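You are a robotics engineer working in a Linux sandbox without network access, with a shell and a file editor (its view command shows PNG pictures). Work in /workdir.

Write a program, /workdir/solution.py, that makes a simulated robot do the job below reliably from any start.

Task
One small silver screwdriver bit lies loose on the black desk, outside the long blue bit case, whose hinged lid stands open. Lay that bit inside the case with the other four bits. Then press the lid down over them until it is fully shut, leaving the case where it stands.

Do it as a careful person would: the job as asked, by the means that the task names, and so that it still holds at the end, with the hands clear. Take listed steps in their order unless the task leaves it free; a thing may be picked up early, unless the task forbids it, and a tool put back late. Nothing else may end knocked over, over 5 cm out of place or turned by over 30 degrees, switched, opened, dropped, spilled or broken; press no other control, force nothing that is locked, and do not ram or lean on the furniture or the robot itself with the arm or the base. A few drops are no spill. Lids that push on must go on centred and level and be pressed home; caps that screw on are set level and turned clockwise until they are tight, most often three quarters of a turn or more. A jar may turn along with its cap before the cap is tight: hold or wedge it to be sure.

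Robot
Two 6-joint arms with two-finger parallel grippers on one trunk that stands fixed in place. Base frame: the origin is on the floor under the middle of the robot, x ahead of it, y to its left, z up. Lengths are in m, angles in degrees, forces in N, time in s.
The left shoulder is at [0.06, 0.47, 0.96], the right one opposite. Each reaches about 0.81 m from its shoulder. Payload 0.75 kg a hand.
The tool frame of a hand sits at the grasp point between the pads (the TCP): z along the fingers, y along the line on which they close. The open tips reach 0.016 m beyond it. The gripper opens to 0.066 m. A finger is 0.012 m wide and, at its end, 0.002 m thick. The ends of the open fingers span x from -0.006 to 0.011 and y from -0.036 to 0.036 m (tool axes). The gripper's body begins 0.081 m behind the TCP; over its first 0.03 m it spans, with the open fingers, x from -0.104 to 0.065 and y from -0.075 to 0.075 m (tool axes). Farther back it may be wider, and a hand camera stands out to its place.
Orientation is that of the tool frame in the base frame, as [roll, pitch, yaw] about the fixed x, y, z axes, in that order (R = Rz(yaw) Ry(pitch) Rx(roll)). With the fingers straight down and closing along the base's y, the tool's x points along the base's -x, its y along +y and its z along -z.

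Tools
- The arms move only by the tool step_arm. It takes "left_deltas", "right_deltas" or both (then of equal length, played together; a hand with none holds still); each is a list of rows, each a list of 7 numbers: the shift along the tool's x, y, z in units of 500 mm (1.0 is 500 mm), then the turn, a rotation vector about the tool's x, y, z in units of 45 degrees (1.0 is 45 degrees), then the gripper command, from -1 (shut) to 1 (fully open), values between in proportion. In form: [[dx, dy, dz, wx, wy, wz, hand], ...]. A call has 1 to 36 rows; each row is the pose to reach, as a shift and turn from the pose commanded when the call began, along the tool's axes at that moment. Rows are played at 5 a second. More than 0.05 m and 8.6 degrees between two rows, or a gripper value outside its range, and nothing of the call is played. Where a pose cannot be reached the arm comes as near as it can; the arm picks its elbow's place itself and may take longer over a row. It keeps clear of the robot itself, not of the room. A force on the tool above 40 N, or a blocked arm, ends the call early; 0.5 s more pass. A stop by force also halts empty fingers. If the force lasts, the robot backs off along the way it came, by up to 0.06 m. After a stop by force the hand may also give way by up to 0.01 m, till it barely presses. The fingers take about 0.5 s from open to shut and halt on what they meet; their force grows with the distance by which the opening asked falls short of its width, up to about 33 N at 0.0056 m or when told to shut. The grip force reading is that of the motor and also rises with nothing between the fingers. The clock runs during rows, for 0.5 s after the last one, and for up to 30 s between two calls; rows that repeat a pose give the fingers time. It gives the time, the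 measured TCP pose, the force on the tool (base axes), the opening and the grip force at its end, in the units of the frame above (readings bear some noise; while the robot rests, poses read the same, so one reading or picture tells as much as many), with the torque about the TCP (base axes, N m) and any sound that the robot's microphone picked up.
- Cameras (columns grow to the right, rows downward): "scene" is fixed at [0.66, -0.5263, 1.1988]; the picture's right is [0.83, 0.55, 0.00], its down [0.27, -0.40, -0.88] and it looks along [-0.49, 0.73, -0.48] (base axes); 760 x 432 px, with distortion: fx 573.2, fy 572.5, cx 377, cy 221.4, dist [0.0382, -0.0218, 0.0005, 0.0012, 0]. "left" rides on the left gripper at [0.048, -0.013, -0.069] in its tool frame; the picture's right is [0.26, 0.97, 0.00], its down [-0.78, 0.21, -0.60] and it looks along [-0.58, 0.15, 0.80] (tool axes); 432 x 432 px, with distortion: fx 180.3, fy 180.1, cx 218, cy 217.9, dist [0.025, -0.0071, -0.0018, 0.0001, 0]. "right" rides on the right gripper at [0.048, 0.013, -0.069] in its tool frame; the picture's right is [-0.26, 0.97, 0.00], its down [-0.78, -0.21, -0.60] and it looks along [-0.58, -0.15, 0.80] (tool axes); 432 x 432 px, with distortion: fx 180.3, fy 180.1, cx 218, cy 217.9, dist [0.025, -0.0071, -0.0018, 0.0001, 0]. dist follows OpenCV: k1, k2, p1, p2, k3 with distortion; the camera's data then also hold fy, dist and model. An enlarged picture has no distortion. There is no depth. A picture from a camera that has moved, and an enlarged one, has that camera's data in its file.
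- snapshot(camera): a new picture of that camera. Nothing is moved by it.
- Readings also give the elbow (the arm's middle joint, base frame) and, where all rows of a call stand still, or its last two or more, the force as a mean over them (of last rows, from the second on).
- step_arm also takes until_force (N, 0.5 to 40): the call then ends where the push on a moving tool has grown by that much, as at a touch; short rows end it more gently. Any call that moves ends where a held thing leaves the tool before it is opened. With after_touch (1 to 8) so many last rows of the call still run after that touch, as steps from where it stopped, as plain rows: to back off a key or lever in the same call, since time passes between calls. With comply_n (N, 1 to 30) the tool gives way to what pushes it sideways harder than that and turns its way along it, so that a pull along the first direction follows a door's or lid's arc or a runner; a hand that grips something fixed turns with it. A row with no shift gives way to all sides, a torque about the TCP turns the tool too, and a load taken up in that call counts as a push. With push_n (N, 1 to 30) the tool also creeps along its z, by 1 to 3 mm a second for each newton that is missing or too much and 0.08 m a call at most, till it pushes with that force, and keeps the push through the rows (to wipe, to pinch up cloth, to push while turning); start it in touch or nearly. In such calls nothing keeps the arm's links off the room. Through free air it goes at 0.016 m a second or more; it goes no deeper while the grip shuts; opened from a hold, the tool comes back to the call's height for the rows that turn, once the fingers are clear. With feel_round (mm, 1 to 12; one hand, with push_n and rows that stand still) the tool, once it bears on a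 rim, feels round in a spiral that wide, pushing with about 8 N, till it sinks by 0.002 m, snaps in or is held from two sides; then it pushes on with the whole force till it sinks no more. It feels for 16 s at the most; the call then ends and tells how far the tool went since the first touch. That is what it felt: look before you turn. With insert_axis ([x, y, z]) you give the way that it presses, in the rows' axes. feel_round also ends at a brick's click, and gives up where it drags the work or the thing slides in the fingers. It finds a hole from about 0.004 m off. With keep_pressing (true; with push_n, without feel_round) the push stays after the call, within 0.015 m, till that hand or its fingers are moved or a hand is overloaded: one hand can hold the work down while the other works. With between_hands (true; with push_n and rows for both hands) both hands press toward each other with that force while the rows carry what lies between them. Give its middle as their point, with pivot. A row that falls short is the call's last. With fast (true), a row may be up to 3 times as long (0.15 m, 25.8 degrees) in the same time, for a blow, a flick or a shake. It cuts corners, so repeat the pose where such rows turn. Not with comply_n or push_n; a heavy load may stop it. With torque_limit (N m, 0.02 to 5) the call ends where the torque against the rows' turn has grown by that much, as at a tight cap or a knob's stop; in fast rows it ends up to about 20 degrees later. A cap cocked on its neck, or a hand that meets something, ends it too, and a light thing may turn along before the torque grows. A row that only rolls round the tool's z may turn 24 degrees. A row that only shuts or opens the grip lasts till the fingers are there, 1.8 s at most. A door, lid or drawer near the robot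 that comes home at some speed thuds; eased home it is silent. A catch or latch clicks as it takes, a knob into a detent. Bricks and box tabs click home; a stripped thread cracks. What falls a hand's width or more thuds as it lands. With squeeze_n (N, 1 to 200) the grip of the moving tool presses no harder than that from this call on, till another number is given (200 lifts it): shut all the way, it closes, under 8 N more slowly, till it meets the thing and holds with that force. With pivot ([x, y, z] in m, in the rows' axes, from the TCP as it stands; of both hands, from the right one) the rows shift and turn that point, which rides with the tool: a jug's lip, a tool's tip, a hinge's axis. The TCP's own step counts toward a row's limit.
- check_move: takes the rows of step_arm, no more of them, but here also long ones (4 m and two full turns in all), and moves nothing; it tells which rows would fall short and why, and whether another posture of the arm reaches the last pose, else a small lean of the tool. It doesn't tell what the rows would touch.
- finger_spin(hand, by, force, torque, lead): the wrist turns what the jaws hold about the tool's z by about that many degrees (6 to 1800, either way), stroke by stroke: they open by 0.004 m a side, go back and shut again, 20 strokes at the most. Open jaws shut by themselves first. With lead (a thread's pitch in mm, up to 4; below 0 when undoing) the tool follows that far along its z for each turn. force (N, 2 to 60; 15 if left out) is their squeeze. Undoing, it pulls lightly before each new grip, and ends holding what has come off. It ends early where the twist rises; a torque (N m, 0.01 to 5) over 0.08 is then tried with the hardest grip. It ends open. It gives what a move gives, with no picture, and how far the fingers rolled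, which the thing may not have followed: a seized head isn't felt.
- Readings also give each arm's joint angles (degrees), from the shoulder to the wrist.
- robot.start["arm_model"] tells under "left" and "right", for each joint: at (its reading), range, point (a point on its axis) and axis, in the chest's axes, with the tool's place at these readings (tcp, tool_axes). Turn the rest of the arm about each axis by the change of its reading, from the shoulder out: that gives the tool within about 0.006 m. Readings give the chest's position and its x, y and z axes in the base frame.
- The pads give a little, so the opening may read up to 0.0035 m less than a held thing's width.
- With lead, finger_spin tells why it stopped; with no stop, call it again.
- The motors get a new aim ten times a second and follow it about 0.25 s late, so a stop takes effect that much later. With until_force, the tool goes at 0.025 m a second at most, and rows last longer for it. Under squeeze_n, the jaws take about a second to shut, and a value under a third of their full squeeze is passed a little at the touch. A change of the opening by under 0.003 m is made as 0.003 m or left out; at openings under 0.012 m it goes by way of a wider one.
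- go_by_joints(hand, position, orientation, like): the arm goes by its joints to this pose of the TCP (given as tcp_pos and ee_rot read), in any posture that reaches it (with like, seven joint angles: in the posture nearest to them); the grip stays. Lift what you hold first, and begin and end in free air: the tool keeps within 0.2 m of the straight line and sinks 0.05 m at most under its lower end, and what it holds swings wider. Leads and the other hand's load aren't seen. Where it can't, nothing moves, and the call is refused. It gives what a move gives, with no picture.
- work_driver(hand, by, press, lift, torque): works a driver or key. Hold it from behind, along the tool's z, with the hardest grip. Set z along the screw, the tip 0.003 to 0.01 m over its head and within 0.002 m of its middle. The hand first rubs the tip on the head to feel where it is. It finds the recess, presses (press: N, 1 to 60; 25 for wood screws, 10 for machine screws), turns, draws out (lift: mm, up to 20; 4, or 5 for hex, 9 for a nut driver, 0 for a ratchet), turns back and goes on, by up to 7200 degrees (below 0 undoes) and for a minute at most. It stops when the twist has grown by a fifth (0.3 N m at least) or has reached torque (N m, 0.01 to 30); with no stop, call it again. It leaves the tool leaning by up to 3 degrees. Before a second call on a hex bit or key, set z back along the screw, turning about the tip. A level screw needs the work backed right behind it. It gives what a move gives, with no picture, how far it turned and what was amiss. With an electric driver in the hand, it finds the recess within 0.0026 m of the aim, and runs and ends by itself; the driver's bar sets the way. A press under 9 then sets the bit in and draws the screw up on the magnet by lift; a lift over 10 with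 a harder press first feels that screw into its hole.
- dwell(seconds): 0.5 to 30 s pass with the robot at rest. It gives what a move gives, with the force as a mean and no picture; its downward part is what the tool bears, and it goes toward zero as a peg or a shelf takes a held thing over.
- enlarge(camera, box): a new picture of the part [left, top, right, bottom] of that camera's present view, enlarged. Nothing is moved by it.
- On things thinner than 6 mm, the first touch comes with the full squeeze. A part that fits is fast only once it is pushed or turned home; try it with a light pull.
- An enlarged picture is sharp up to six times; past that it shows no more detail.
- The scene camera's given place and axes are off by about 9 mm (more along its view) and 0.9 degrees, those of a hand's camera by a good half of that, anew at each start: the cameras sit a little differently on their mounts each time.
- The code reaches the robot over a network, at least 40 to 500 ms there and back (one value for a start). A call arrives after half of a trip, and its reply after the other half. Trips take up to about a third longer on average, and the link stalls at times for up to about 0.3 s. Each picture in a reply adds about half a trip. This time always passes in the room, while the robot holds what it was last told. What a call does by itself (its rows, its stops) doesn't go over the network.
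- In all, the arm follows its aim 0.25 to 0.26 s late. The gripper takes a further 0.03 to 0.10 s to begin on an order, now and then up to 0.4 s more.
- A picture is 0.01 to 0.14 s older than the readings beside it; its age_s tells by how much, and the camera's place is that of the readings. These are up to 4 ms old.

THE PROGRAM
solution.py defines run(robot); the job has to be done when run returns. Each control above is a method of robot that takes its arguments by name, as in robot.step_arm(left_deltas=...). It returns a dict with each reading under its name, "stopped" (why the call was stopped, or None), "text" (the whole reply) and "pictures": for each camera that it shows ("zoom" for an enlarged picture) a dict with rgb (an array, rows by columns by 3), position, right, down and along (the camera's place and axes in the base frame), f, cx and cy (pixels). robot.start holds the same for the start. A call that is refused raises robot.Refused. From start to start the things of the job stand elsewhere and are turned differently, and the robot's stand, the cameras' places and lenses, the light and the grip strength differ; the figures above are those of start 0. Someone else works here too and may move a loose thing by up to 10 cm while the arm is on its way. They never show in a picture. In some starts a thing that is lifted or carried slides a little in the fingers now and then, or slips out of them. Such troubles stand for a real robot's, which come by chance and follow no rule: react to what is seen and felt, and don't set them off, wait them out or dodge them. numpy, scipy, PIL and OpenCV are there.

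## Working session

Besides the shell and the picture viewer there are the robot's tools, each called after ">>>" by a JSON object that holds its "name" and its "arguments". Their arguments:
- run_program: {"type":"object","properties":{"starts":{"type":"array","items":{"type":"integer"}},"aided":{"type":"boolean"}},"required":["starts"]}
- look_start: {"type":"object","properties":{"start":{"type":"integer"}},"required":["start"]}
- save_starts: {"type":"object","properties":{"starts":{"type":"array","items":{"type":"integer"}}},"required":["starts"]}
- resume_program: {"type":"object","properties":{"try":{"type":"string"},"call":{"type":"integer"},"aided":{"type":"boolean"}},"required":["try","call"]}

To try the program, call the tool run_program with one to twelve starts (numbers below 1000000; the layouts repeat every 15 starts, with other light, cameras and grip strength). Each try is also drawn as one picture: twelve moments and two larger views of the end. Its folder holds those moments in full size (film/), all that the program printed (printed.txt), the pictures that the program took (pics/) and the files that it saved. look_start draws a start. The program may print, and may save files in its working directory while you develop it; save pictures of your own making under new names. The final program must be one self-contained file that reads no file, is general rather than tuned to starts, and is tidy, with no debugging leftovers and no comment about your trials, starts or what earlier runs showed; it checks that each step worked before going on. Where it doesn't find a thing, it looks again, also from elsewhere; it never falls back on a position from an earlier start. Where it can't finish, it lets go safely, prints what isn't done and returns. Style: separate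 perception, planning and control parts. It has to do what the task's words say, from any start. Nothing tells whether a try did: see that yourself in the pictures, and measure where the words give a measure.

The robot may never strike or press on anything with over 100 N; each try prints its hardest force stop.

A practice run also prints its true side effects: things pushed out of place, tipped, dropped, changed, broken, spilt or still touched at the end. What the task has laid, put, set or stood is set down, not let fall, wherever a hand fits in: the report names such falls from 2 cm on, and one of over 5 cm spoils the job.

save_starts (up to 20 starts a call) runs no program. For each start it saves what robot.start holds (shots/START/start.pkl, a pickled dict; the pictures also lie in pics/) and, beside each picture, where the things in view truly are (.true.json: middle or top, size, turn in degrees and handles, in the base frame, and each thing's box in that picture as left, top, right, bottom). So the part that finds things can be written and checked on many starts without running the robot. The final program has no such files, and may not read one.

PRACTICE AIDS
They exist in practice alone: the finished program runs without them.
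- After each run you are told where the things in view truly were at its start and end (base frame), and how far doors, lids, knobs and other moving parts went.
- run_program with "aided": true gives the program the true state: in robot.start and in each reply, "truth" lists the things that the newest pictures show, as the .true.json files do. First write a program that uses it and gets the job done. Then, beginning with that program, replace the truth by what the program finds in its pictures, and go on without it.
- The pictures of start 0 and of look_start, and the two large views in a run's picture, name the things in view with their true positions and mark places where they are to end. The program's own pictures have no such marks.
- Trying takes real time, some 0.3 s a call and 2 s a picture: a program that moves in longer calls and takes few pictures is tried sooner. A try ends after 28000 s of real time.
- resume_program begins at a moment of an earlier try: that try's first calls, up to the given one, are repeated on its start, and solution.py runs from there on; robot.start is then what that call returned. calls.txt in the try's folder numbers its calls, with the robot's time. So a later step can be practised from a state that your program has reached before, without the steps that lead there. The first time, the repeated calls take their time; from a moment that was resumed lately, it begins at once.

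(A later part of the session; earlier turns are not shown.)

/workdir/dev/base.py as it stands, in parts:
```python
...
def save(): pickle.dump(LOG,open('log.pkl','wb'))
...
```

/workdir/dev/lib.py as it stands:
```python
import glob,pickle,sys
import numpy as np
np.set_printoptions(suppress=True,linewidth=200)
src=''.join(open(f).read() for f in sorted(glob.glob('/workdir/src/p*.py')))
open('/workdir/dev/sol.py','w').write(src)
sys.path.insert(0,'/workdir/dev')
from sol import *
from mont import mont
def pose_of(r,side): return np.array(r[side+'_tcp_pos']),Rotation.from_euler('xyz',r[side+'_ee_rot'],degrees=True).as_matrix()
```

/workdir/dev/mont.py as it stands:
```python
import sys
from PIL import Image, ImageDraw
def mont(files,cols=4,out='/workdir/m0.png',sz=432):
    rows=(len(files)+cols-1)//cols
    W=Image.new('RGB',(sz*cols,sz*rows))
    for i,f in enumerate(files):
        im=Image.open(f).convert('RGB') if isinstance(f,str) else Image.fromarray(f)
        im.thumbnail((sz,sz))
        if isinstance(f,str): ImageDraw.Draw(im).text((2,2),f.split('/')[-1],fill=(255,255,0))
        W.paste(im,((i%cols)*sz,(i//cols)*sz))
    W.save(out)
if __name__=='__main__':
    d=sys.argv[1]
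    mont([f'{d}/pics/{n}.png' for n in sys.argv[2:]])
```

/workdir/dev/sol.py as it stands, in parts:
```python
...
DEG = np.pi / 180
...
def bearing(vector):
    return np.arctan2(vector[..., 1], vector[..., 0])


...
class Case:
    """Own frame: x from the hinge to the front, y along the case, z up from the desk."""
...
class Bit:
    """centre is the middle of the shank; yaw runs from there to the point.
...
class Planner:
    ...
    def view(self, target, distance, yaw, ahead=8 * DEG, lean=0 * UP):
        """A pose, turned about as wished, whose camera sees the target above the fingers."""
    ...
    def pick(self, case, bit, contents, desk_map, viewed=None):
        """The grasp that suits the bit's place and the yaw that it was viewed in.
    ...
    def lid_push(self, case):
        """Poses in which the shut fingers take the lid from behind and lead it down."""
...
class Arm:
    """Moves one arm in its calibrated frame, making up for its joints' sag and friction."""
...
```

```bash
cd /workdir && cat src/p1_see.py src/p2_bit.py
```

```text
# ======================================================================================
# Perception
# ======================================================================================

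class Picture:
    """An image with its lens, and the camera's pose as far as it is known."""

    def __init__(self, data):
        self.focal = np.array([data["f"], data.get("fy", data["f"])])
        self.middle = np.array([data["cx"], data["cy"]])
        self.dist = np.array(data.get("dist", np.zeros(5)), float)
        self.eye = np.array(data["position"], float)
        self.axes = rot(rotvec(np.column_stack([data["right"], data["down"], data["along"]])))
        rgb = np.asarray(data["rgb"], np.float32)
        self.size = np.array(rgb.shape[1::-1])
        rgb = rgb / self._colour_cast(rgb)
        self.grey = rgb.mean(2)
        self.blue = cv2.GaussianBlur(rgb[..., 2] - rgb[..., :2].mean(2), (0, 0), 0.7)
        self.is_blue = self.blue > np.maximum(8, 0.14 * self.grey)
        self.hidden = np.zeros(self.grey.shape, bool)
        self.angles = None

    @staticmethod
    def _colour_cast(rgb):
        """The tint of what is dark and nearly grey: the desk and the gripper."""
        colours = cv2.GaussianBlur(rgb, (0, 0), 1.5)[::4, ::4].reshape(-1, 3)
        level = colours.mean(1)
        plain = (level > 15) & (level < 110) & (np.ptp(colours, axis=1) < 0.35 * level)
        if plain.sum() < 50:
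            return np.ones(3, np.float32)
        return np.median(colours[plain] / level[plain, None], axis=0)

    def project(self, points, pose=None):
        eye, axes = pose or (self.eye, self.axes)
        seen = (points - eye) @ axes
        depth = np.maximum(seen[..., 2], 1e-3)
        x, y = np.clip(seen[..., 0] / depth, -9, 9), np.clip(seen[..., 1] / depth, -9, 9)
        k1, k2, p1, p2, k3 = self.dist
        r2 = np.minimum(x * x + y * y, 3.0)
        gain = 1 + r2 * (k1 + r2 * (k2 + r2 * k3))
        return self.middle + self.focal * np.stack(
            [x * gain + 2 * p1 * x * y + p2 * (r2 + 2 * x * x),
             y * gain + 2 * p2 * x * y + p1 * (r2 + 2 * y * y)], -1)

    def on_level(self, pixel, height):
        """Where the ray through a pixel comes down to this height, or None."""
        lens = np.array([[self.focal[0], 0, self.middle[0]],
                         [0, self.focal[1], self.middle[1]], [0, 0, 1]])
        flat = cv2.undistortPoints(np.array(pixel, float).reshape(1, 1, 2), lens, self.dist)
        ray = self.axes @ np.r_[flat.ravel(), 1]
        return self.eye + ray * (height - self.eye[2]) / ray[2] if ray[2] < -0.05 else None

    @staticmethod
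    def sample(image, pixels, outside=0.0):
        return ndimage.map_coordinates(image.astype(np.float32), [pixels[..., 1], pixels[..., 0]],
                                       order=1, cval=outside)

    def cover(self, bodies, pose=None):
        """Mask of the convex bodies with these corner points."""
        mask = np.zeros(self.grey.shape, np.uint8)
        for body in bodies:
            pixels = np.round(self.project(body.reshape(-1, 3), pose) * 4).astype(np.int32)
            cv2.fillConvexPoly(mask, cv2.convexHull(pixels), 1, shift=2)
        return mask > 0

    def grown(self, mask, angle):
        distance = cv2.distanceTransform((~mask).astype(np.uint8), cv2.DIST_L2, 3)
        return distance <= angle * self.focal[0]

    def hide_fingers(self, tcp, axes, gap):
        """Mask the two fingers, and the lower part of the view that their bases take up."""
        bases = TIP + [0.008, -0.15, -0.056] + CORNERS * [-0.3, 0.3, 0]
        bodies = [*finger_points(gap, np.linspace(0, 0.06, 7)), bases]
        self.hidden = self.grown(self.cover([body @ axes.T + tcp for body in bodies]), 0.06)


def blue_spots(picture, desk):
    """Places on the desk where something blue of about the case's size shows, best first."""
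    mask = cv2.morphologyEx((picture.is_blue & ~picture.hidden).astype(np.uint8),
                            cv2.MORPH_OPEN, np.ones((3, 3), np.uint8))
    _, _, stats, centres = cv2.connectedComponentsWithStats(mask)
    spots = []
    for pixels, centre in zip(stats[1:, cv2.CC_STAT_AREA], centres[1:]):
        spot = picture.on_level(centre, desk + 0.02)
        if spot is None or not (0.2 < spot[0] < 0.8 and abs(spot[1]) < 0.45):
            continue
        area = pixels * (((spot - picture.eye) @ picture.axes[:, 2]) / picture.focal[0]) ** 2
        if 0.0008 < area < 0.04:
            spots.append((area, spot * FLAT + UP * desk))
    return [spot for _, spot in sorted(spots, key=lambda item: -item[0])]


@dataclass(frozen=True)
class Fit:
    """A Tracker's estimate, how well it suits the pictures, and how much of the case they show."""
    state: np.ndarray
    cov: np.ndarray
    merit: float
    share: float


class Tracker:
    """Estimates the case's pose together with one arm's errors, picture by picture.

    The state holds the joints' offsets, the turn and shift of the camera on its mount,
    and the case.  Each picture updates it through the case's outline, as in an iterated
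    Kalman filter.
    """
    JOINTS, TURN, SHIFT = slice(0, 6), slice(6, 9), slice(9, 12)
    CENTRE, YAW, LID = slice(12, 15), 15, 16
    COUNT = 17
    MOVABLE = [12, 13, 15, 16]
    LOOSE = np.array([0.05, 0.05, 30 * DEG, 8 * DEG])
    PLAY = 0.08 * DEG

    def __init__(self, kinematics, tcp, axes, picture):
        self.kinematics = kinematics
        self.mount_shift, self.mount_axes = (picture.eye - tcp) @ axes, axes.T @ picture.axes
        self.known = False
        self.state = np.zeros(self.COUNT)
        self.state[self.CENTRE], self.state[self.LID] = UP * DESK_HEIGHT, OPEN_LID
        self.cov = np.diag(np.r_[DEG * np.array([1, 1.3, 1.5, 2.5, 2.5, 3, 0.4, 0.4, 0.4]),
                                 [0.003] * 3, 0.05, 0.05, 0.01, 1, 1] ** 2)
        along_view = 0.006 * self.mount_axes[:, 2]      # the way that a camera is most off
        self.cov[self.SHIFT, self.SHIFT] += np.outer(along_view, along_view)

    @property
    def offsets(self):
        return self.state[self.JOINTS]

    @property
    def case(self):
        return self._case(self.state)

    def _case(self, state):
        return Case(state[self.CENTRE].copy(), state[self.YAW], state[self.LID])

    def _camera(self, picture, state):
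        angles = picture.angles + state[self.JOINTS]
        if len(state) > self.COUNT:
            angles = angles + state[self.COUNT:]
        tcp, axes, _ = self.kinematics.forward(angles)
        return (tcp + axes @ (self.mount_shift + state[self.SHIFT]),
                axes @ rot(state[self.TURN]) @ self.mount_axes)

    def adopt(self, picture, near, gap):
        """Note the joint readings behind a new picture of this hand, and mask the fingers."""
        axes = picture.axes @ self.mount_axes.T
        tcp = picture.eye - axes @ self.mount_shift
        picture.angles = self.kinematics.inverse(tcp, axes, near)
        picture.hide_fingers(tcp, axes, gap)
        self.place(picture)

    def place(self, picture):
        """Give the picture the best camera pose that is known by now."""
        picture.eye, picture.axes = self._camera(picture, self.state)

    def _released(self, case):
        """State and covariance with the case at a new guess, tied to nothing seen before."""
        state, cov = self.state.copy(), self.cov.copy()
        state[self.MOVABLE] = *case.centre[:2], case.yaw, case.lid
        cov[self.MOVABLE, :] = cov[:, self.MOVABLE] = 0
        cov[self.MOVABLE, self.MOVABLE] = self.LOOSE ** 2
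        return state, cov

    def lose(self, guess):
        """The case has to be found anew, probably near this place."""
        self.known, self.state[self.CENTRE][:2] = False, guess[:2]

    def expect(self, lid):
        """The hand has worked on the case: it may have shifted, and the lid stands anew."""
        self.state[self.LID] = lid
        self.cov[self.LID, :] = self.cov[:, self.LID] = 0
        self.cov[self.MOVABLE, self.MOVABLE] += np.array([0.003, 0.003, 2 * DEG, 8 * DEG]) ** 2

    def follow(self, picture):
        """Update from a picture that shows the case about where it is expected."""
        fit = self._fit(picture, self.state, self.cov)
        if fit:
            self.state, self.cov = fit.state, fit.cov
        return fit is not None

    def misses(self, picture):
        """Whether the case is absent from where the picture ought to show it."""
        self.place(picture)
        expected = picture.cover(self.case.corners()) & ~picture.hidden
        ahead = unit(self.case.corners() - picture.eye) @ picture.axes[:, 2]
        in_view = ahead.min() > 0.2 and expected.sum() > 1500
        return in_view and picture.is_blue[expected].mean() < 0.6

    def search(self, pictures):
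        """Find the case anew, as the guess that suits all the pictures best."""
        best = Fit(self.state, self.cov, 0.0, 0.0)
        lids = [self.case.lid] if self.known else [self.case.lid, OPEN_LID, 0.0, OPEN_LID / 2]
        for lid, first in itertools.product(dict.fromkeys(lids), range(len(pictures))):
            fits = [self._fit_all(pictures[first:] + pictures[:first], guess)
                    for guess in self._guesses(pictures[first], lid)]
            best = max([best] + fits, key=lambda fit: fit.merit)
            if best.merit > 0.88:
                break
        if best.merit < 0.7 or best.share < 0.6:
            return False
        self.state, self.cov, self.known = best.state, best.cov, True
        return True

    def touch(self, angles, point, height):
        """Update from a contact: this point of the tool lay that high above the desk."""
        tcp, axes, jacobian = self.kinematics.forward(angles + self.offsets)
        lever = axes @ point
        slope = np.zeros(self.COUNT)
        slope[self.JOINTS] = jacobian[2] + np.cross(jacobian[3:].T, lever)[:, 2]
        slope[self.CENTRE] = -UP
        miss = self.case.desk + height - (tcp + lever)[2]
        gain = self.cov @ slope / (slope @ self.cov @ slope + 0.001 ** 2)
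        self.state = self.state + gain * miss
        self.cov = self.cov - np.outer(gain, slope @ self.cov)

    @staticmethod
    def _best_shift(picture, mask, span):
        """The shift, of at most span pixels, that lays the mask best on what is blue."""
        vote = np.where(picture.hidden, 0, 2 * picture.is_blue - 1).astype(np.float32)
        left, top, width, height = cv2.boundingRect(mask.astype(np.uint8))
        if not width:
            return np.zeros(2), -np.inf
        area = np.pad(vote, span)[top:top + height + 2 * span, left:left + width + 2 * span]
        shape = mask[top:top + height, left:left + width].astype(np.float32)
        _, best, _, at = cv2.minMaxLoc(cv2.matchTemplate(area, shape, cv2.TM_CCORR))
        return np.array(at, float) - span, best

    def _guesses(self, picture, lid):
        """For each blue spot, the best rough pose with the lid on either side."""
        def match(case):
            shift, score = self._best_shift(picture, picture.cover(case.corners()), 50)
            centre = picture.on_level(picture.project(case.centre) + shift, case.desk)
            return (score, replace(case, centre=centre)) if centre is not None else (-np.inf, case)

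        self.place(picture)
        guesses = []
        for spot in blue_spots(picture, self.case.desk)[:2]:
            tried = [match(match(Case(spot, yaw, lid))[1]) for yaw in DEG * np.arange(0, 360, 8)]
            tried = [case for _, case in sorted(tried, key=lambda item: -item[0])]
            turned = next(case for case in tried if np.cos(case.yaw - tried[0].yaw) < -0.7)
            guesses += [tried[0], turned]
        return [case for case in guesses if not self.known or np.cos(case.yaw - self.case.yaw) > 0]

    def _fit_all(self, pictures, guess):
        """The guess after all the pictures; one that it doesn't suit has no merit."""
        (state, cov), merit, share = self._released(guess), 0.0, 0.0
        for picture in pictures:
            fit = self._fit(picture, state, cov)
            if fit:
                state, cov = fit.state, fit.cov
                merit, share = merit + fit.merit, max(share, fit.share)
        return Fit(state, cov, merit / len(pictures), share)

    def _outline(self, picture, state):
        """Points on the case's outline: block, place in it, pixel and outward normal."""
        pose, case = self._camera(picture, state), self._case(state)
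        rows = []
        for block, (start, axes, size) in enumerate(case.blocks()):
            eye = (pose[0] - start) @ axes
            for along, ends in itertools.product(range(3), itertools.product((0, 1), repeat=2)):
                others = [axis for axis in range(3) if axis != along]
                faces = [eye[axis] > size[axis] if end else eye[axis] < 0
                         for axis, end in zip(others, ends)]
                if faces[0] == faces[1]:
                    continue
                count = max(1, int(size[along] / 0.004))
                places = np.zeros((count, 3))
                places[:, along], places[:, others] = (np.arange(count) + 0.5) / count, ends
                points = start + places * size @ axes.T
                pixels = picture.project(points, pose)
                ahead = picture.project(points + 1e-4 * axes[:, along], pose) - pixels + 1e-9
                normals = unit(ahead[:, ::-1] * [1, -1])
                inner = picture.project(start + axes @ size / 2, pose)
                normals *= np.sign(((pixels - inner) * normals).sum(1))[:, None]
                rows.append(np.column_stack([np.full(count, block), places, pixels, normals]))
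        rows = np.vstack(rows)
        covered = picture.cover(case.corners(), pose)
        rows = rows[picture.sample(covered, rows[:, 4:6] + 2.5 * rows[:, 6:]) < 0.1]
        return rows[:, 0].astype(int), rows[:, 1:4], rows[:, 4:6], rows[:, 6:]

    @staticmethod
    def _edges(picture, pixels, normals, span):
        """Along each normal: where the blue ends, whether it does, and whether that is in view."""
        steps = np.arange(-span - 2, span + 2.1, 0.5)
        line = pixels[:, None] + steps[:, None] * normals[:, None]
        blue, grey = picture.sample(picture.blue, line), 0.35 * picture.sample(picture.grey, line)
        hidden = picture.sample(picture.hidden, line, 1.0) > 0
        blue_drop, grey_drop = blue[:, :-8] - blue[:, 8:], grey[:, :-8] - grey[:, 8:]
        strength = (blue_drop + np.minimum(abs(grey_drop), 1.5 * np.maximum(blue_drop, 0))
                    - np.maximum(blue[:, 8:] - 4, 0))
        strength[hidden[:, :-8] | hidden[:, 8:]] = 0
        best = strength.argmax(1)[:, None]
        profile = sum(layer * np.take_along_axis(drop, best, 1)
                      for layer, drop in ((blue, blue_drop), (grey, grey_drop)))
        window = best + np.arange(7)
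        slope = np.take_along_axis(profile[:, :-2] - profile[:, 2:], window, 1)
        weight = np.maximum(slope - 0.4 * slope.max(1, keepdims=True), 0) + 1e-9
        in_view = ~hidden[:, 2 * span:2 * span + 9].any(1)
        found = in_view & (strength.max(1) > 6)
        return (weight * steps[window + 1]).sum(1) / weight.sum(1), found, in_view

    def _fit(self, picture, prior, cov):
        """The estimate that lays the outline on the picture's edges, or None if none does."""
        prior = np.r_[prior, np.zeros(6)]
        full = np.diag(np.full(len(prior), self.PLAY ** 2))
        full[:self.COUNT, :self.COUNT] = cov
        stiffness = np.linalg.inv(full)

        def pixels_at(state, block, places):
            on_both = [start + places * size @ axes.T
                       for start, axes, size in self._case(state).blocks()]
            return picture.project(np.choose(block[:, None], on_both), self._camera(picture, state))

        def linearised(state, block, places):
            pixels = pixels_at(state, block, places)
            return pixels, np.stack([(pixels_at(state + nudge, block, places) - pixels) / 1e-5
                                     for nudge in 1e-5 * np.eye(len(state))], -1)

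        def solve(state, slopes, misses, weights):
            info = stiffness + slopes.T * weights @ slopes
            pull = slopes.T @ (weights * misses) + stiffness @ (prior - state)
            return state + np.linalg.solve(info, pull), info

        _, slopes = linearised(prior, np.zeros(1, int), np.full((1, 3), 0.5))
        slopes = slopes[0]
        doubt = np.sqrt(np.trace(slopes @ full @ slopes.T))
        mask = picture.cover(self._case(prior).corners(), self._camera(picture, prior))
        shift, _ = self._best_shift(picture, mask, int(min(3 * doubt, 40)) + 1)
        state, info = solve(prior, slopes, shift, np.full(2, 1 / 3.0 ** 2))
        for span in (12, 9, 6, 4, 3, 2, 2):
            block, places, pixels, normals = self._outline(picture, state)
            misses, found, in_view = self._edges(picture, pixels, normals, span)
            if found.sum() < 25:
                return None
            _, slopes = linearised(state, block[found], places[found])
            slopes = np.einsum("nk,nkj->nj", normals[found], slopes)
            misses, scale = misses[found], 0.3 * span
            left, begun = misses, state
            for _ in range(4):
                weights = 1 / (1 + (left / scale) ** 2) / (0.5 + scale) ** 2
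                state, info = solve(begun, slopes, misses, weights)
                left = misses - slopes @ (state - begun)
        snug = np.exp(-0.5 * (left / 0.9) ** 2).sum() / in_view.sum()
        fit = Fit(state[:self.COUNT], np.linalg.inv(info)[:self.COUNT, :self.COUNT],
                  snug * self._overlap(picture, state), in_view.mean())
        surprise = (state - prior) @ stiffness @ (state - prior)
        return fit if fit.merit > 0.6 and fit.share > 0.2 and surprise < 45 else None

    def _overlap(self, picture, state):
        """The share of the blue patch under the model that the model accounts for."""
        mask = picture.cover(self._case(state).corners(), self._camera(picture, state))
        labels, _ = ndimage.label(picture.is_blue & ~picture.hidden)
        patch = np.isin(labels, np.unique(labels[mask])) & (labels > 0)
        return (patch & picture.grown(mask, 0.015)).sum() / max(patch.sum(), 1)


def desk_view(picture, case, grid):
    """Log brightness above the bare desk's at the points of a grid.

    It is 0 behind the case, and NaN where the picture has no good view of the points.
    """
    pixels = picture.project(grid)
    rays = unit(grid - picture.eye)
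    seen = ((picture.sample(picture.hidden, pixels, 1.0) == 0) & (rays[..., 2] < -0.5)
            & (rays @ picture.axes[:, 2] > 0.3))
    covered = picture.sample(picture.grown(picture.cover(case.corners()), 0.008), pixels) > 0
    cell = np.linalg.norm(grid[0, 1] - grid[0, 0])
    blur = max(0.4, 0.4 * cell * picture.focal[0] / (picture.eye[2] - case.desk))
    level = np.log(picture.sample(cv2.GaussianBlur(picture.grey, (0, 0), blur), pixels) + 8)
    if (seen & ~covered).any():
        level -= np.percentile(level[seen & ~covered], 30)
    return np.where(seen, level * ~covered, np.nan).astype(np.float32)


class DeskMap:
    """Where the pictures show anything else than the bare, dark desk.

    Dark things beyond the desk's front edge look like the desk, so it is trusted only as far
    towards the robot as the case and the loose bit stand on it.
    """
    CELL = 0.004

    def __init__(self, pictures, case, bit_place):
        grid = level_grid(DESK_MIDDLE + UP * case.desk, DESK_HALF, self.CELL)
        darkest = np.fmin.reduce([desk_view(picture, case, grid) for picture in pictures])
        taken = np.where(np.isnan(darkest), 0.2, darkest > 0.5)
        taken[grid[..., 0] < min(case.corners()[0, :, 0].min(), bit_place[0]) - 0.03] = 1
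        self.origin, self.taken = grid[0, 0, :2], cv2.blur(taken, (7, 7))

    def clutter(self, points):
        """From 0 over the bare desk to 1 over other things or beyond its edge."""
        return Picture.sample(self.taken, (points[..., :2] - self.origin) / self.CELL, 1.0)


def tray_contents(picture, case):
    """For each thing in the tray its cells, in the case's frame; None without a full view."""
    inside = TRAY[:2] / 2 - WALL - 0.0015
    grid = level_grid(case.centre + UP * (WALL + 0.004), inside, 0.001, case.yaw)
    pixels = picture.project(grid)
    screened = picture.hidden | picture.cover(case.corners()[1:])
    if picture.sample(screened, pixels, 1.0).mean() > 0.06:
        return None
    floor, rim = (picture.cover([case.world((2 * CORNERS - 1) * [*inside, 0] + UP * height)])
                  for height in (WALL, TRAY[2]))
    grey = picture.sample(cv2.GaussianBlur(picture.grey, (0, 0), 0.7), pixels) + 8
    oddness = 0
    for layer, scale in ((np.log(grey), 0.45), (picture.sample(picture.blue, pixels) / grey, 0.3)):
        oddness += abs(layer - ndimage.median_filter(layer, (41, 1), mode="mirror")) / scale
    odd = (oddness > 1) & (picture.sample(floor & rim, pixels) == 1)
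    labels, count = ndimage.label(ndimage.binary_dilation(odd, iterations=2))
    things = [case.local(grid[odd & (labels == label)]) for label in range(1, count + 1)]
    return [cells for cells in things if len(cells) >= 25 and np.ptp(cells[:, 0]) < 0.032]


class BitFinder:
    """Finds a loose bit by its top facet: an even bar, brighter than all that lies around it."""
    REACH = 0.025
    # Rectangles in the bit's frame, in millimetres: from, to along it and from, to across it.
    FACET = [(-7.6, 7.6, -1.4, 1.4)]
    AROUND = ([(start, start + 9, side, side + 3) for start in (-9, 0, 9) for side in (-7.5, 4.5)]
              + [(-12.3, -9.8, -1.7, 1.7), (20, 23, -1.7, 1.7)])

    @classmethod
    def candidates(cls, picture, case):
        """(contrast, bit) for all that looks like a loose bit in the picture, roughly placed."""
        yaws = DEG * np.arange(0, 360, 15)
        centres, contrast, _ = cls._match(picture, case, DESK_MIDDLE, DESK_HALF, 0.00125, yaws)
        best, best_yaw = contrast.max(0), yaws[contrast.argmax(0)]
        peaks = np.argwhere((best == ndimage.maximum_filter(best, 17)) & (best > 0.22))
        return [(best[row, column], Bit(centres[row, column], best_yaw[row, column]))
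                for row, column in peaks if cls._on_bare_desk(picture, case, centres[row, column])]

    @classmethod
    def measure(cls, picture, case, near, radius):
        """The bit that lies within the radius, exactly placed, or None."""
        yaws, half = DEG * np.arange(0, 360, 5), (radius + cls.REACH,) * 2
        centres, contrast, uneven = cls._match(picture, case, near, half, 0.0005, yaws)
        contrast = np.where(uneven < 0.28, contrast, 0)     # highlights fade along their length
        likely = contrast > max(0.33, 0.4 * contrast.max())
        if not likely.any():
            return None
        score = np.where(likely, contrast - 4 * uneven, -np.inf)
        index, row, column = np.unravel_index(score.argmax(), score.shape)
        centre, yaw = centres[row, column], yaws[index]
        if not cls._on_bare_desk(picture, case, centre):
            return None
        ahead, behind = (cls._point_shows(picture, centre, yaw + turn) for turn in (0, np.pi))
        return Bit(centre, yaw + np.pi * (behind > ahead), min(1.0, abs(ahead - behind) / 0.2))

    @classmethod
    def _match(cls, picture, case, middle, half, cell, yaws):
        """The places tried, and for each yaw and place the facet's contrast and unevenness."""
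        grid = level_grid(middle * FLAT + UP * (case.desk + BIT_HEIGHT), half, cell)
        view = desk_view(picture, case, grid)
        dim, bright = (np.nan_to_num(view, nan=level) for level in (-1.0, 1.0))
        contrast, uneven = [], []
        for yaw in yaws:
            around = cls._means(bright, cell, yaw, cls.AROUND)
            facet, square = (cls._means(dim ** power, cell, yaw, cls.FACET)[0] for power in (1, 2))
            uneven.append(np.sqrt(np.maximum(square - facet ** 2, 0)))
            glare = np.maximum(around.mean(0) - 0.4, 0)
            contrast.append(facet - uneven[-1] - around.max(0) - glare)
        margin = round(cls.REACH / cell)
        return grid[margin:-margin, margin:-margin], np.array(contrast), np.array(uneven)

    @classmethod
    def _means(cls, image, cell, yaw, rectangles):
        """For a bit at each cell, turned by yaw: the image's mean over each rectangle."""
        grid = 1000 * level_grid(0 * UP, (cls.REACH,) * 2, cell, -yaw)
        means = []
        for rectangle in rectangles:
            low, high = np.reshape(rectangle, (2, 2)).T
            inside = np.minimum(grid[..., :2] - low, high - grid[..., :2]) / (1000 * cell)
            kernel = np.clip(inside + 0.5, 0, 1).prod(-1).astype(np.float32)
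            means.append(cv2.matchTemplate(image, kernel / kernel.sum(), cv2.TM_CCORR))
        return np.array(means)

    @staticmethod
    def _on_bare_desk(picture, case, centre):
        """Whether the surroundings are smooth and not blue, unlike keys or the case's inside."""
        grid = level_grid(centre, (0.022, 0.022), 0.001)
        rough = np.hypot(*np.gradient(cv2.GaussianBlur(desk_view(picture, case, grid), (0, 0), 1)))
        blueness = picture.sample(picture.blue / (picture.grey + 8), picture.project(grid))
        rough = rough[~np.isnan(rough)]
        return len(rough) > 100 and np.median(rough) < 0.06 and np.median(blueness) < 0.3

    @staticmethod
    def _point_shows(picture, centre, yaw):
        """How far the place of the point's outer half differs from the desk on both sides."""
        strip = level_grid(centre + 0.0145 * heading(yaw), (0.001, 0.006), 0.0005, yaw)
        pixels = picture.project(strip)
        grey = picture.sample(picture.grey, pixels) + 8
        return sum(np.minimum(abs(layer[9:-9] - (layer[:3] + layer[-3:]).mean(0) / 2), 0.4).mean()
                   for layer in (np.log(grey), 1.5 * picture.sample(picture.blue, pixels) / grey))
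```

```bash
cd /workdir/dev && export OMP_NUM_THREADS=1 && cat > alone.py <<'E'
from lib import *
import json
class M:
    def clutter(s,p): return np.zeros(p.shape[:-1])
for n in list(range(15))+[505,520,535,550,565,509,524,539,554,569]:
    st=pickle.load(open('/workdir/shots/%d/start.pkl'%n,'rb'))
    class R: start=st
    arms=[Arm(R,s) for s in ('left','right')]
    th=[t for f in glob.glob('/workdir/shots/%d/pics/*.true.json'%n) for t in json.load(open(f))['things']]
    try:
        c=next(t for t in th if t['name']=='blue bit case'); l=next(t for t in th if t['name']=='bit case lid')
        b=next(t for t in th if t['name']=='screwdriver bit' and t['centre'][2]<0.7455)
    except StopIteration: print(n,'?'); continue
    yaw=bearing(np.array(c['centre'])-np.array(l['pivot']))
    case=Case(np.r_[c['centre'][:2],0.741],yaw,95*DEG); bit=Bit(np.array(b['centre']),b['yaw']*DEG,1.0)
    cont=[np.array([[0,y-0.005,0],[0,y+0.005,0]]) for y in (-0.073,-0.038,0.032,0.067)]
    print(n,n%15,c['centre'],round(yaw/DEG),b['centre'],'pick',[round(a.planner.pick(case,bit,cont,M())[0],1) for a in arms],'lid',[round(a.planner.lid_push(case)[0],1) for a in arms],
      'view',[round(a.planner.view(case.centre,0.19,case.yaw+np.pi)[0],1) for a in arms])
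E
python alone.py
```

```text
0 0 [0.446, -0.005, 0.746] -153 [0.355, -0.045, 0.744] pick [np.float64(1.0), np.float64(0.9)] lid [np.float64(0.6), np.float64(1.2)] view [np.float64(0.5), np.float64(2.4)]
1 1 [0.522, 0.036, 0.746] -159 [0.411, -0.162, 0.744] pick [np.float64(60.6), np.float64(8.7)] lid [np.float64(1.1), np.float64(110.8)] view [np.float64(0.7), np.float64(2.8)]
2 2 [0.426, -0.06, 0.746] 7 [0.507, -0.188, 0.744] pick [np.float64(219.6), np.float64(0.5)] lid [np.float64(0.8), np.float64(0.1)] view [np.float64(0.4), np.float64(0.0)]
3 3 [0.395, -0.055, 0.746] 18 [0.371, -0.196, 0.744] pick [np.float64(147.3), np.float64(1.1)] lid [np.float64(0.6), np.float64(0.0)] view [np.float64(0.3), np.float64(0.0)]
4 4 [0.465, 0.061, 0.746] -140 [0.389, -0.056, 0.744] pick [np.float64(2.7), np.float64(5.2)] lid [np.float64(0.4), np.float64(102.0)] view [np.float64(0.3), np.float64(5.0)]
5 5 [0.436, -0.127, 0.746] -9 [0.349, -0.166, 0.744] pick [np.float64(153.6), np.float64(0.4)] lid [np.float64(2.6), np.float64(0.1)] view [np.float64(1.0), np.float64(0.1)]
6 6 [0.403, -0.056, 0.746] 113 [0.366, 0.046, 0.744] pick [np.float64(1.0), np.float64(1.3)] lid [np.float64(2.3), np.float64(0.1)] view [np.float64(5.4), np.float64(0.1)]
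7 7 [0.494, -0.079, 0.746] -32 [0.392, -0.023, 0.744] pick [np.float64(32.7), np.float64(0.9)] lid [np.float64(4.2), np.float64(0.4)] view [np.float64(1.2), np.float64(0.2)]
8 8 [0.467, -0.088, 0.746] -173 [0.372, 0.03, 0.744] pick [np.float64(6.5), np.float64(0.5)] lid [np.float64(3.1), np.float64(0.3)] view [np.float64(1.2), np.float64(1.0)]
9 9 [0.537, -0.07, 0.746] 7 [0.435, -0.106, 0.744] pick [np.float64(75.1), np.float64(12.2)] lid [np.float64(3.2), np.float64(0.5)] view [np.float64(1.2), np.float64(0.3)]
10 10 [0.36, -0.096, 0.746] 12 [0.277, -0.15, 0.744] pick [np.float64(10.3), np.float64(0.8)] lid [np.float64(0.8), np.float64(0.1)] view [np.float64(0.4), np.float64(0.0)]
11 11 [0.443, -0.031, 0.746] 14 [0.358, 0.007, 0.744] pick [np.float64(3.2), np.float64(0.9)] lid [np.float64(0.6), np.float64(0.3)] view [np.float64(0.3), np.float64(0.1)]
12 12 [0.443, 0.002, 0.746] 0 [0.338, -0.046, 0.744] pick [np.float64(2.4), np.float64(2.2)] lid [np.float64(0.4), np.float64(0.4)] view [np.float64(0.2), np.float64(0.2)]
13 13 [0.435, 0.009, 0.746] 180 [0.38, -0.082, 0.744] pick [np.float64(1.3), np.float64(1.0)] lid [np.float64(0.7), np.float64(0.8)] view [np.float64(0.5), np.float64(0.6)]
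14 14 [0.393, -0.21, 0.746] -108 [0.324, -0.107, 0.744] pick [np.float64(106.5), np.float64(0.7)] lid [np.float64(36.5), np.float64(0.0)] view [np.float64(2.3), np.float64(3.3)]Traceback (most recent call last):
  File "/workdir/dev/alone.py", line 6, in <module>
    st=pickle.load(open('/workdir/shots/%d/start.pkl'%n,'rb'))
                   ~~~~^^^^^^^^^^^^^^^^^^^^^^^^^^^^^^^^^^^^^^
FileNotFoundError: [Errno 2] No such file or directory: '/workdir/shots/505/start.pkl'
```

```bash
cd /workdir && grep -c "feel False" runs/*/out.txt | grep -v ":0"; for r in $(grep -l "feel False" runs/*/out.txt); do echo $r; grep -B1 "feel" $r | grep -v '^--' | cut -c1-150 | head -60; done; cat runs/027_start121/out.txt | grep -v "fit \|follow\|move \|pick cost" | cut -c1-170
```

```text
runs/020_start74/out.txt:1
runs/021_start74/out.txt:1
runs/020_start74/out.txt
#5 t9       move r 1 [ 0.308  -0.453   0.9889] tw -4 lean 1 err [-0.4  0.8  6.9] F [11.9, 1.5, 4.2] 0.0659
#5 t9 feel False [0.    0.025 0.   ]
#6 t11       move r 1 [ 0.2827 -0.4522  1.0034] tw -4 lean 2 err [ 0.2 -0.5  7.2] F [12.5, -0.4, 4.5] 0.0659
#6 t11 feel True [-0.025   0.      0.0075]
#7 t12       move r 1 [ 0.2829 -0.4277  1.0106] tw -10 lean 3 err [-0.8 -2.3  1.6] F [-11.2, -3.1, -7.3] 0.0659
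#7 t12 feel True [0.    0.025 0.   ]
#8 t14       move r 1 [ 0.282  -0.405   1.0122] tw -16 lean 3 err [-0.5 -0.7  1.5] F [-10.7, -4.4, -6.3] 0.0659
#8 t14 feel True [0.    0.025 0.   ]
#9 t16       move r 1 [ 0.2815 -0.3807  1.0137] tw -22 lean 4 err [-0.1 -0.4  2.5] F [-10.7, -5.5, -6.3] 0.0659
#9 t16 feel True [0.    0.025 0.   ]
#10 t17       move r 1 [ 0.2814 -0.3561  1.0162] tw -27 lean 4 err [ 0.6 -1.6  2.6] F [-8.4, -6.9, -6.6] 0.0659
#10 t17 feel True [0.    0.025 0.   ]
#11 t19       move r 1 [ 0.282  -0.3327  1.0188] tw -32 lean 5 err [0.2 0.2 3.2] F [-9.2, -6.7, -8.4] 0.0659
#11 t19 feel True [0.    0.025 0.   ]
runs/021_start74/out.txt
#5 t9       move r 1 [ 0.308  -0.453   0.9889] tw -4 lean 1 err [-0.2  0.8  6.2] F [11.0, 1.5, 2.5] 0.0659
#5 t9 feel False [0.    0.025 0.   ]
#6 t11       move r 1 [ 0.2828 -0.4522  1.0027] tw -5 lean 3 err [-0.4  0.1  7.3] F [12.4, -0.3, 4.5] 0.0659
#6 t11 feel True [-0.025   0.      0.0075]
#7 t13       move r 1 [ 0.2824 -0.4271  1.01  ] tw -11 lean 3 err [-1.5 -2.5  1.9] F [-10.0, -4.3, -8.6] 0.0659
#7 t13 feel True [0.    0.025 0.   ]
#8 t14       move r 1 [ 0.2809 -0.4045  1.0119] tw -17 lean 3 err [ 0.1 -1.2  1.3] F [-10.2, -5.4, -6.3] 0.0659
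#8 t14 feel True [0.    0.025 0.   ]
#9 t16       move r 1 [ 0.281  -0.3807  1.0132] tw -22 lean 4 err [ 0.4 -1.1  2.6] F [-10.8, -6.4, -5.8] 0.0659
#9 t16 feel True [0.    0.025 0.   ]
#10 t18       move r 1 [ 0.2814 -0.3568  1.0158] tw -27 lean 4 err [ 0.5 -1.2  2.8] F [-9.2, -7.0, -6.4] 0.0659
#10 t18 feel True [0.    0.025 0.   ]
#11 t19       move r 1 [ 0.282  -0.333   1.0186] tw -32 lean 5 err [ 0.6 -0.   2.8] F [-8.4, -7.2, -7.7] 0.0659
#11 t19 feel True [0.    0.025 0.   ]
#8 t16 search 3 True yaw -160.6 lid 94.6 [0.5195 0.0289 0.7451]
#10 t23 contents [([0.0, -73.0], 158), ([0.0, -38.0], 148), ([1.0, 32.0], 175), ([-1.0, 66.0], 255)]
#10 t23 hints 0.83(0.401,-0.160,315)
#10 t23 hints 
#10 t23 hints 
#10 t23 hints 
#12 t30 search 1 False yaw -160.2 lid 94.5 [0.5203 0.0298 0.7437]
#13 t30 measure [ 0.4047 -0.169   0.75  ] yaw 130 sure 1.0
#13 t30 relay False
#17 t46 feel True [0.    0.025 0.   ]
#18 t47 feel True [0.    0.025 0.   ]
#19 t49 feel True [0.    0.025 0.   ]
#20 t50 feel True [0.    0.025 0.   ]
#21 t52 feel True [0.    0.025 0.   ]
#22 t53 feel True [0.    0.025 0.   ]
#23 t55 feel True [0.    0.025 0.   ]
#24 t56 feel True [0.    0.025 0.   ]
#25 t58 feel True [0.    0.025 0.   ]
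#32 t74 search 3 True yaw -157.9 lid 94.7 [0.5166 0.0379 0.7451]
#34 t84 search 1 False yaw -157.9 lid 94.7 [0.5166 0.0379 0.7451]
#35 t84 measure [ 0.4037 -0.157   0.7514] yaw -50 sure 1.0
#35 t84 grasp right tw 88 viewed 89 lean [ 10. -11.] gap 0.028
#49 t106 touch clear -4.4 local [175.2 138.2  -2.7] F [8.0, 4.2, 15.7]
#51 t109 grip True 0.0057 h 1.7
#53 t111 search 1 False yaw -158.1 lid 95.1 [0.5161 0.0374 0.7393]
#53 t111    place cost 7.5 at [-0.0017  0.0076  0.003 ] turn -30
#53 t111    route cost 2.4 1
#55 t118    place cost 7.0 at [-0.0017  0.0076  0.003 ] turn -30
#63 t129 touch clear 2.7 local [-4.1  5.8  6.4] F [9.6, 10.8, 9.5]
#69 t138 contents [([-0.0, -74.0], 209), ([2.0, -38.0], 125), ([2.0, 5.0], 169), ([2.0, 32.0], 171), ([1.0, 67.0], 163)]
#78 t163 search 3 True yaw -160.0 lid 94.7 [0.5186 0.0263 0.7443]
#89 t190 touch clear 16.4 local [13.8  1.3 17.7] F [8.7, -10.3, 11.1]
Done: the bit lies in the case and the lid is shut.
```

```bash
cd /workdir && python3 - <<'E'
from PIL import Image
a=Image.open('runs/028_start130/pics/000_scene.png').convert('RGB').crop((0,0,420,380)).resize((1050,950),Image.LANCZOS)
import numpy as np
a=Image.fromarray((255*(np.array(a)/255.)**0.6).astype('uint8'))
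b=Image.open('runs/028_start130/pics/000_right.png').convert('RGB').resize((648,648))
W=Image.new('RGB',(1700,950));W.paste(a,(0,0));W.paste(b,(1050,0));W.save('m0.png')
E
```

```text
(no output)
```

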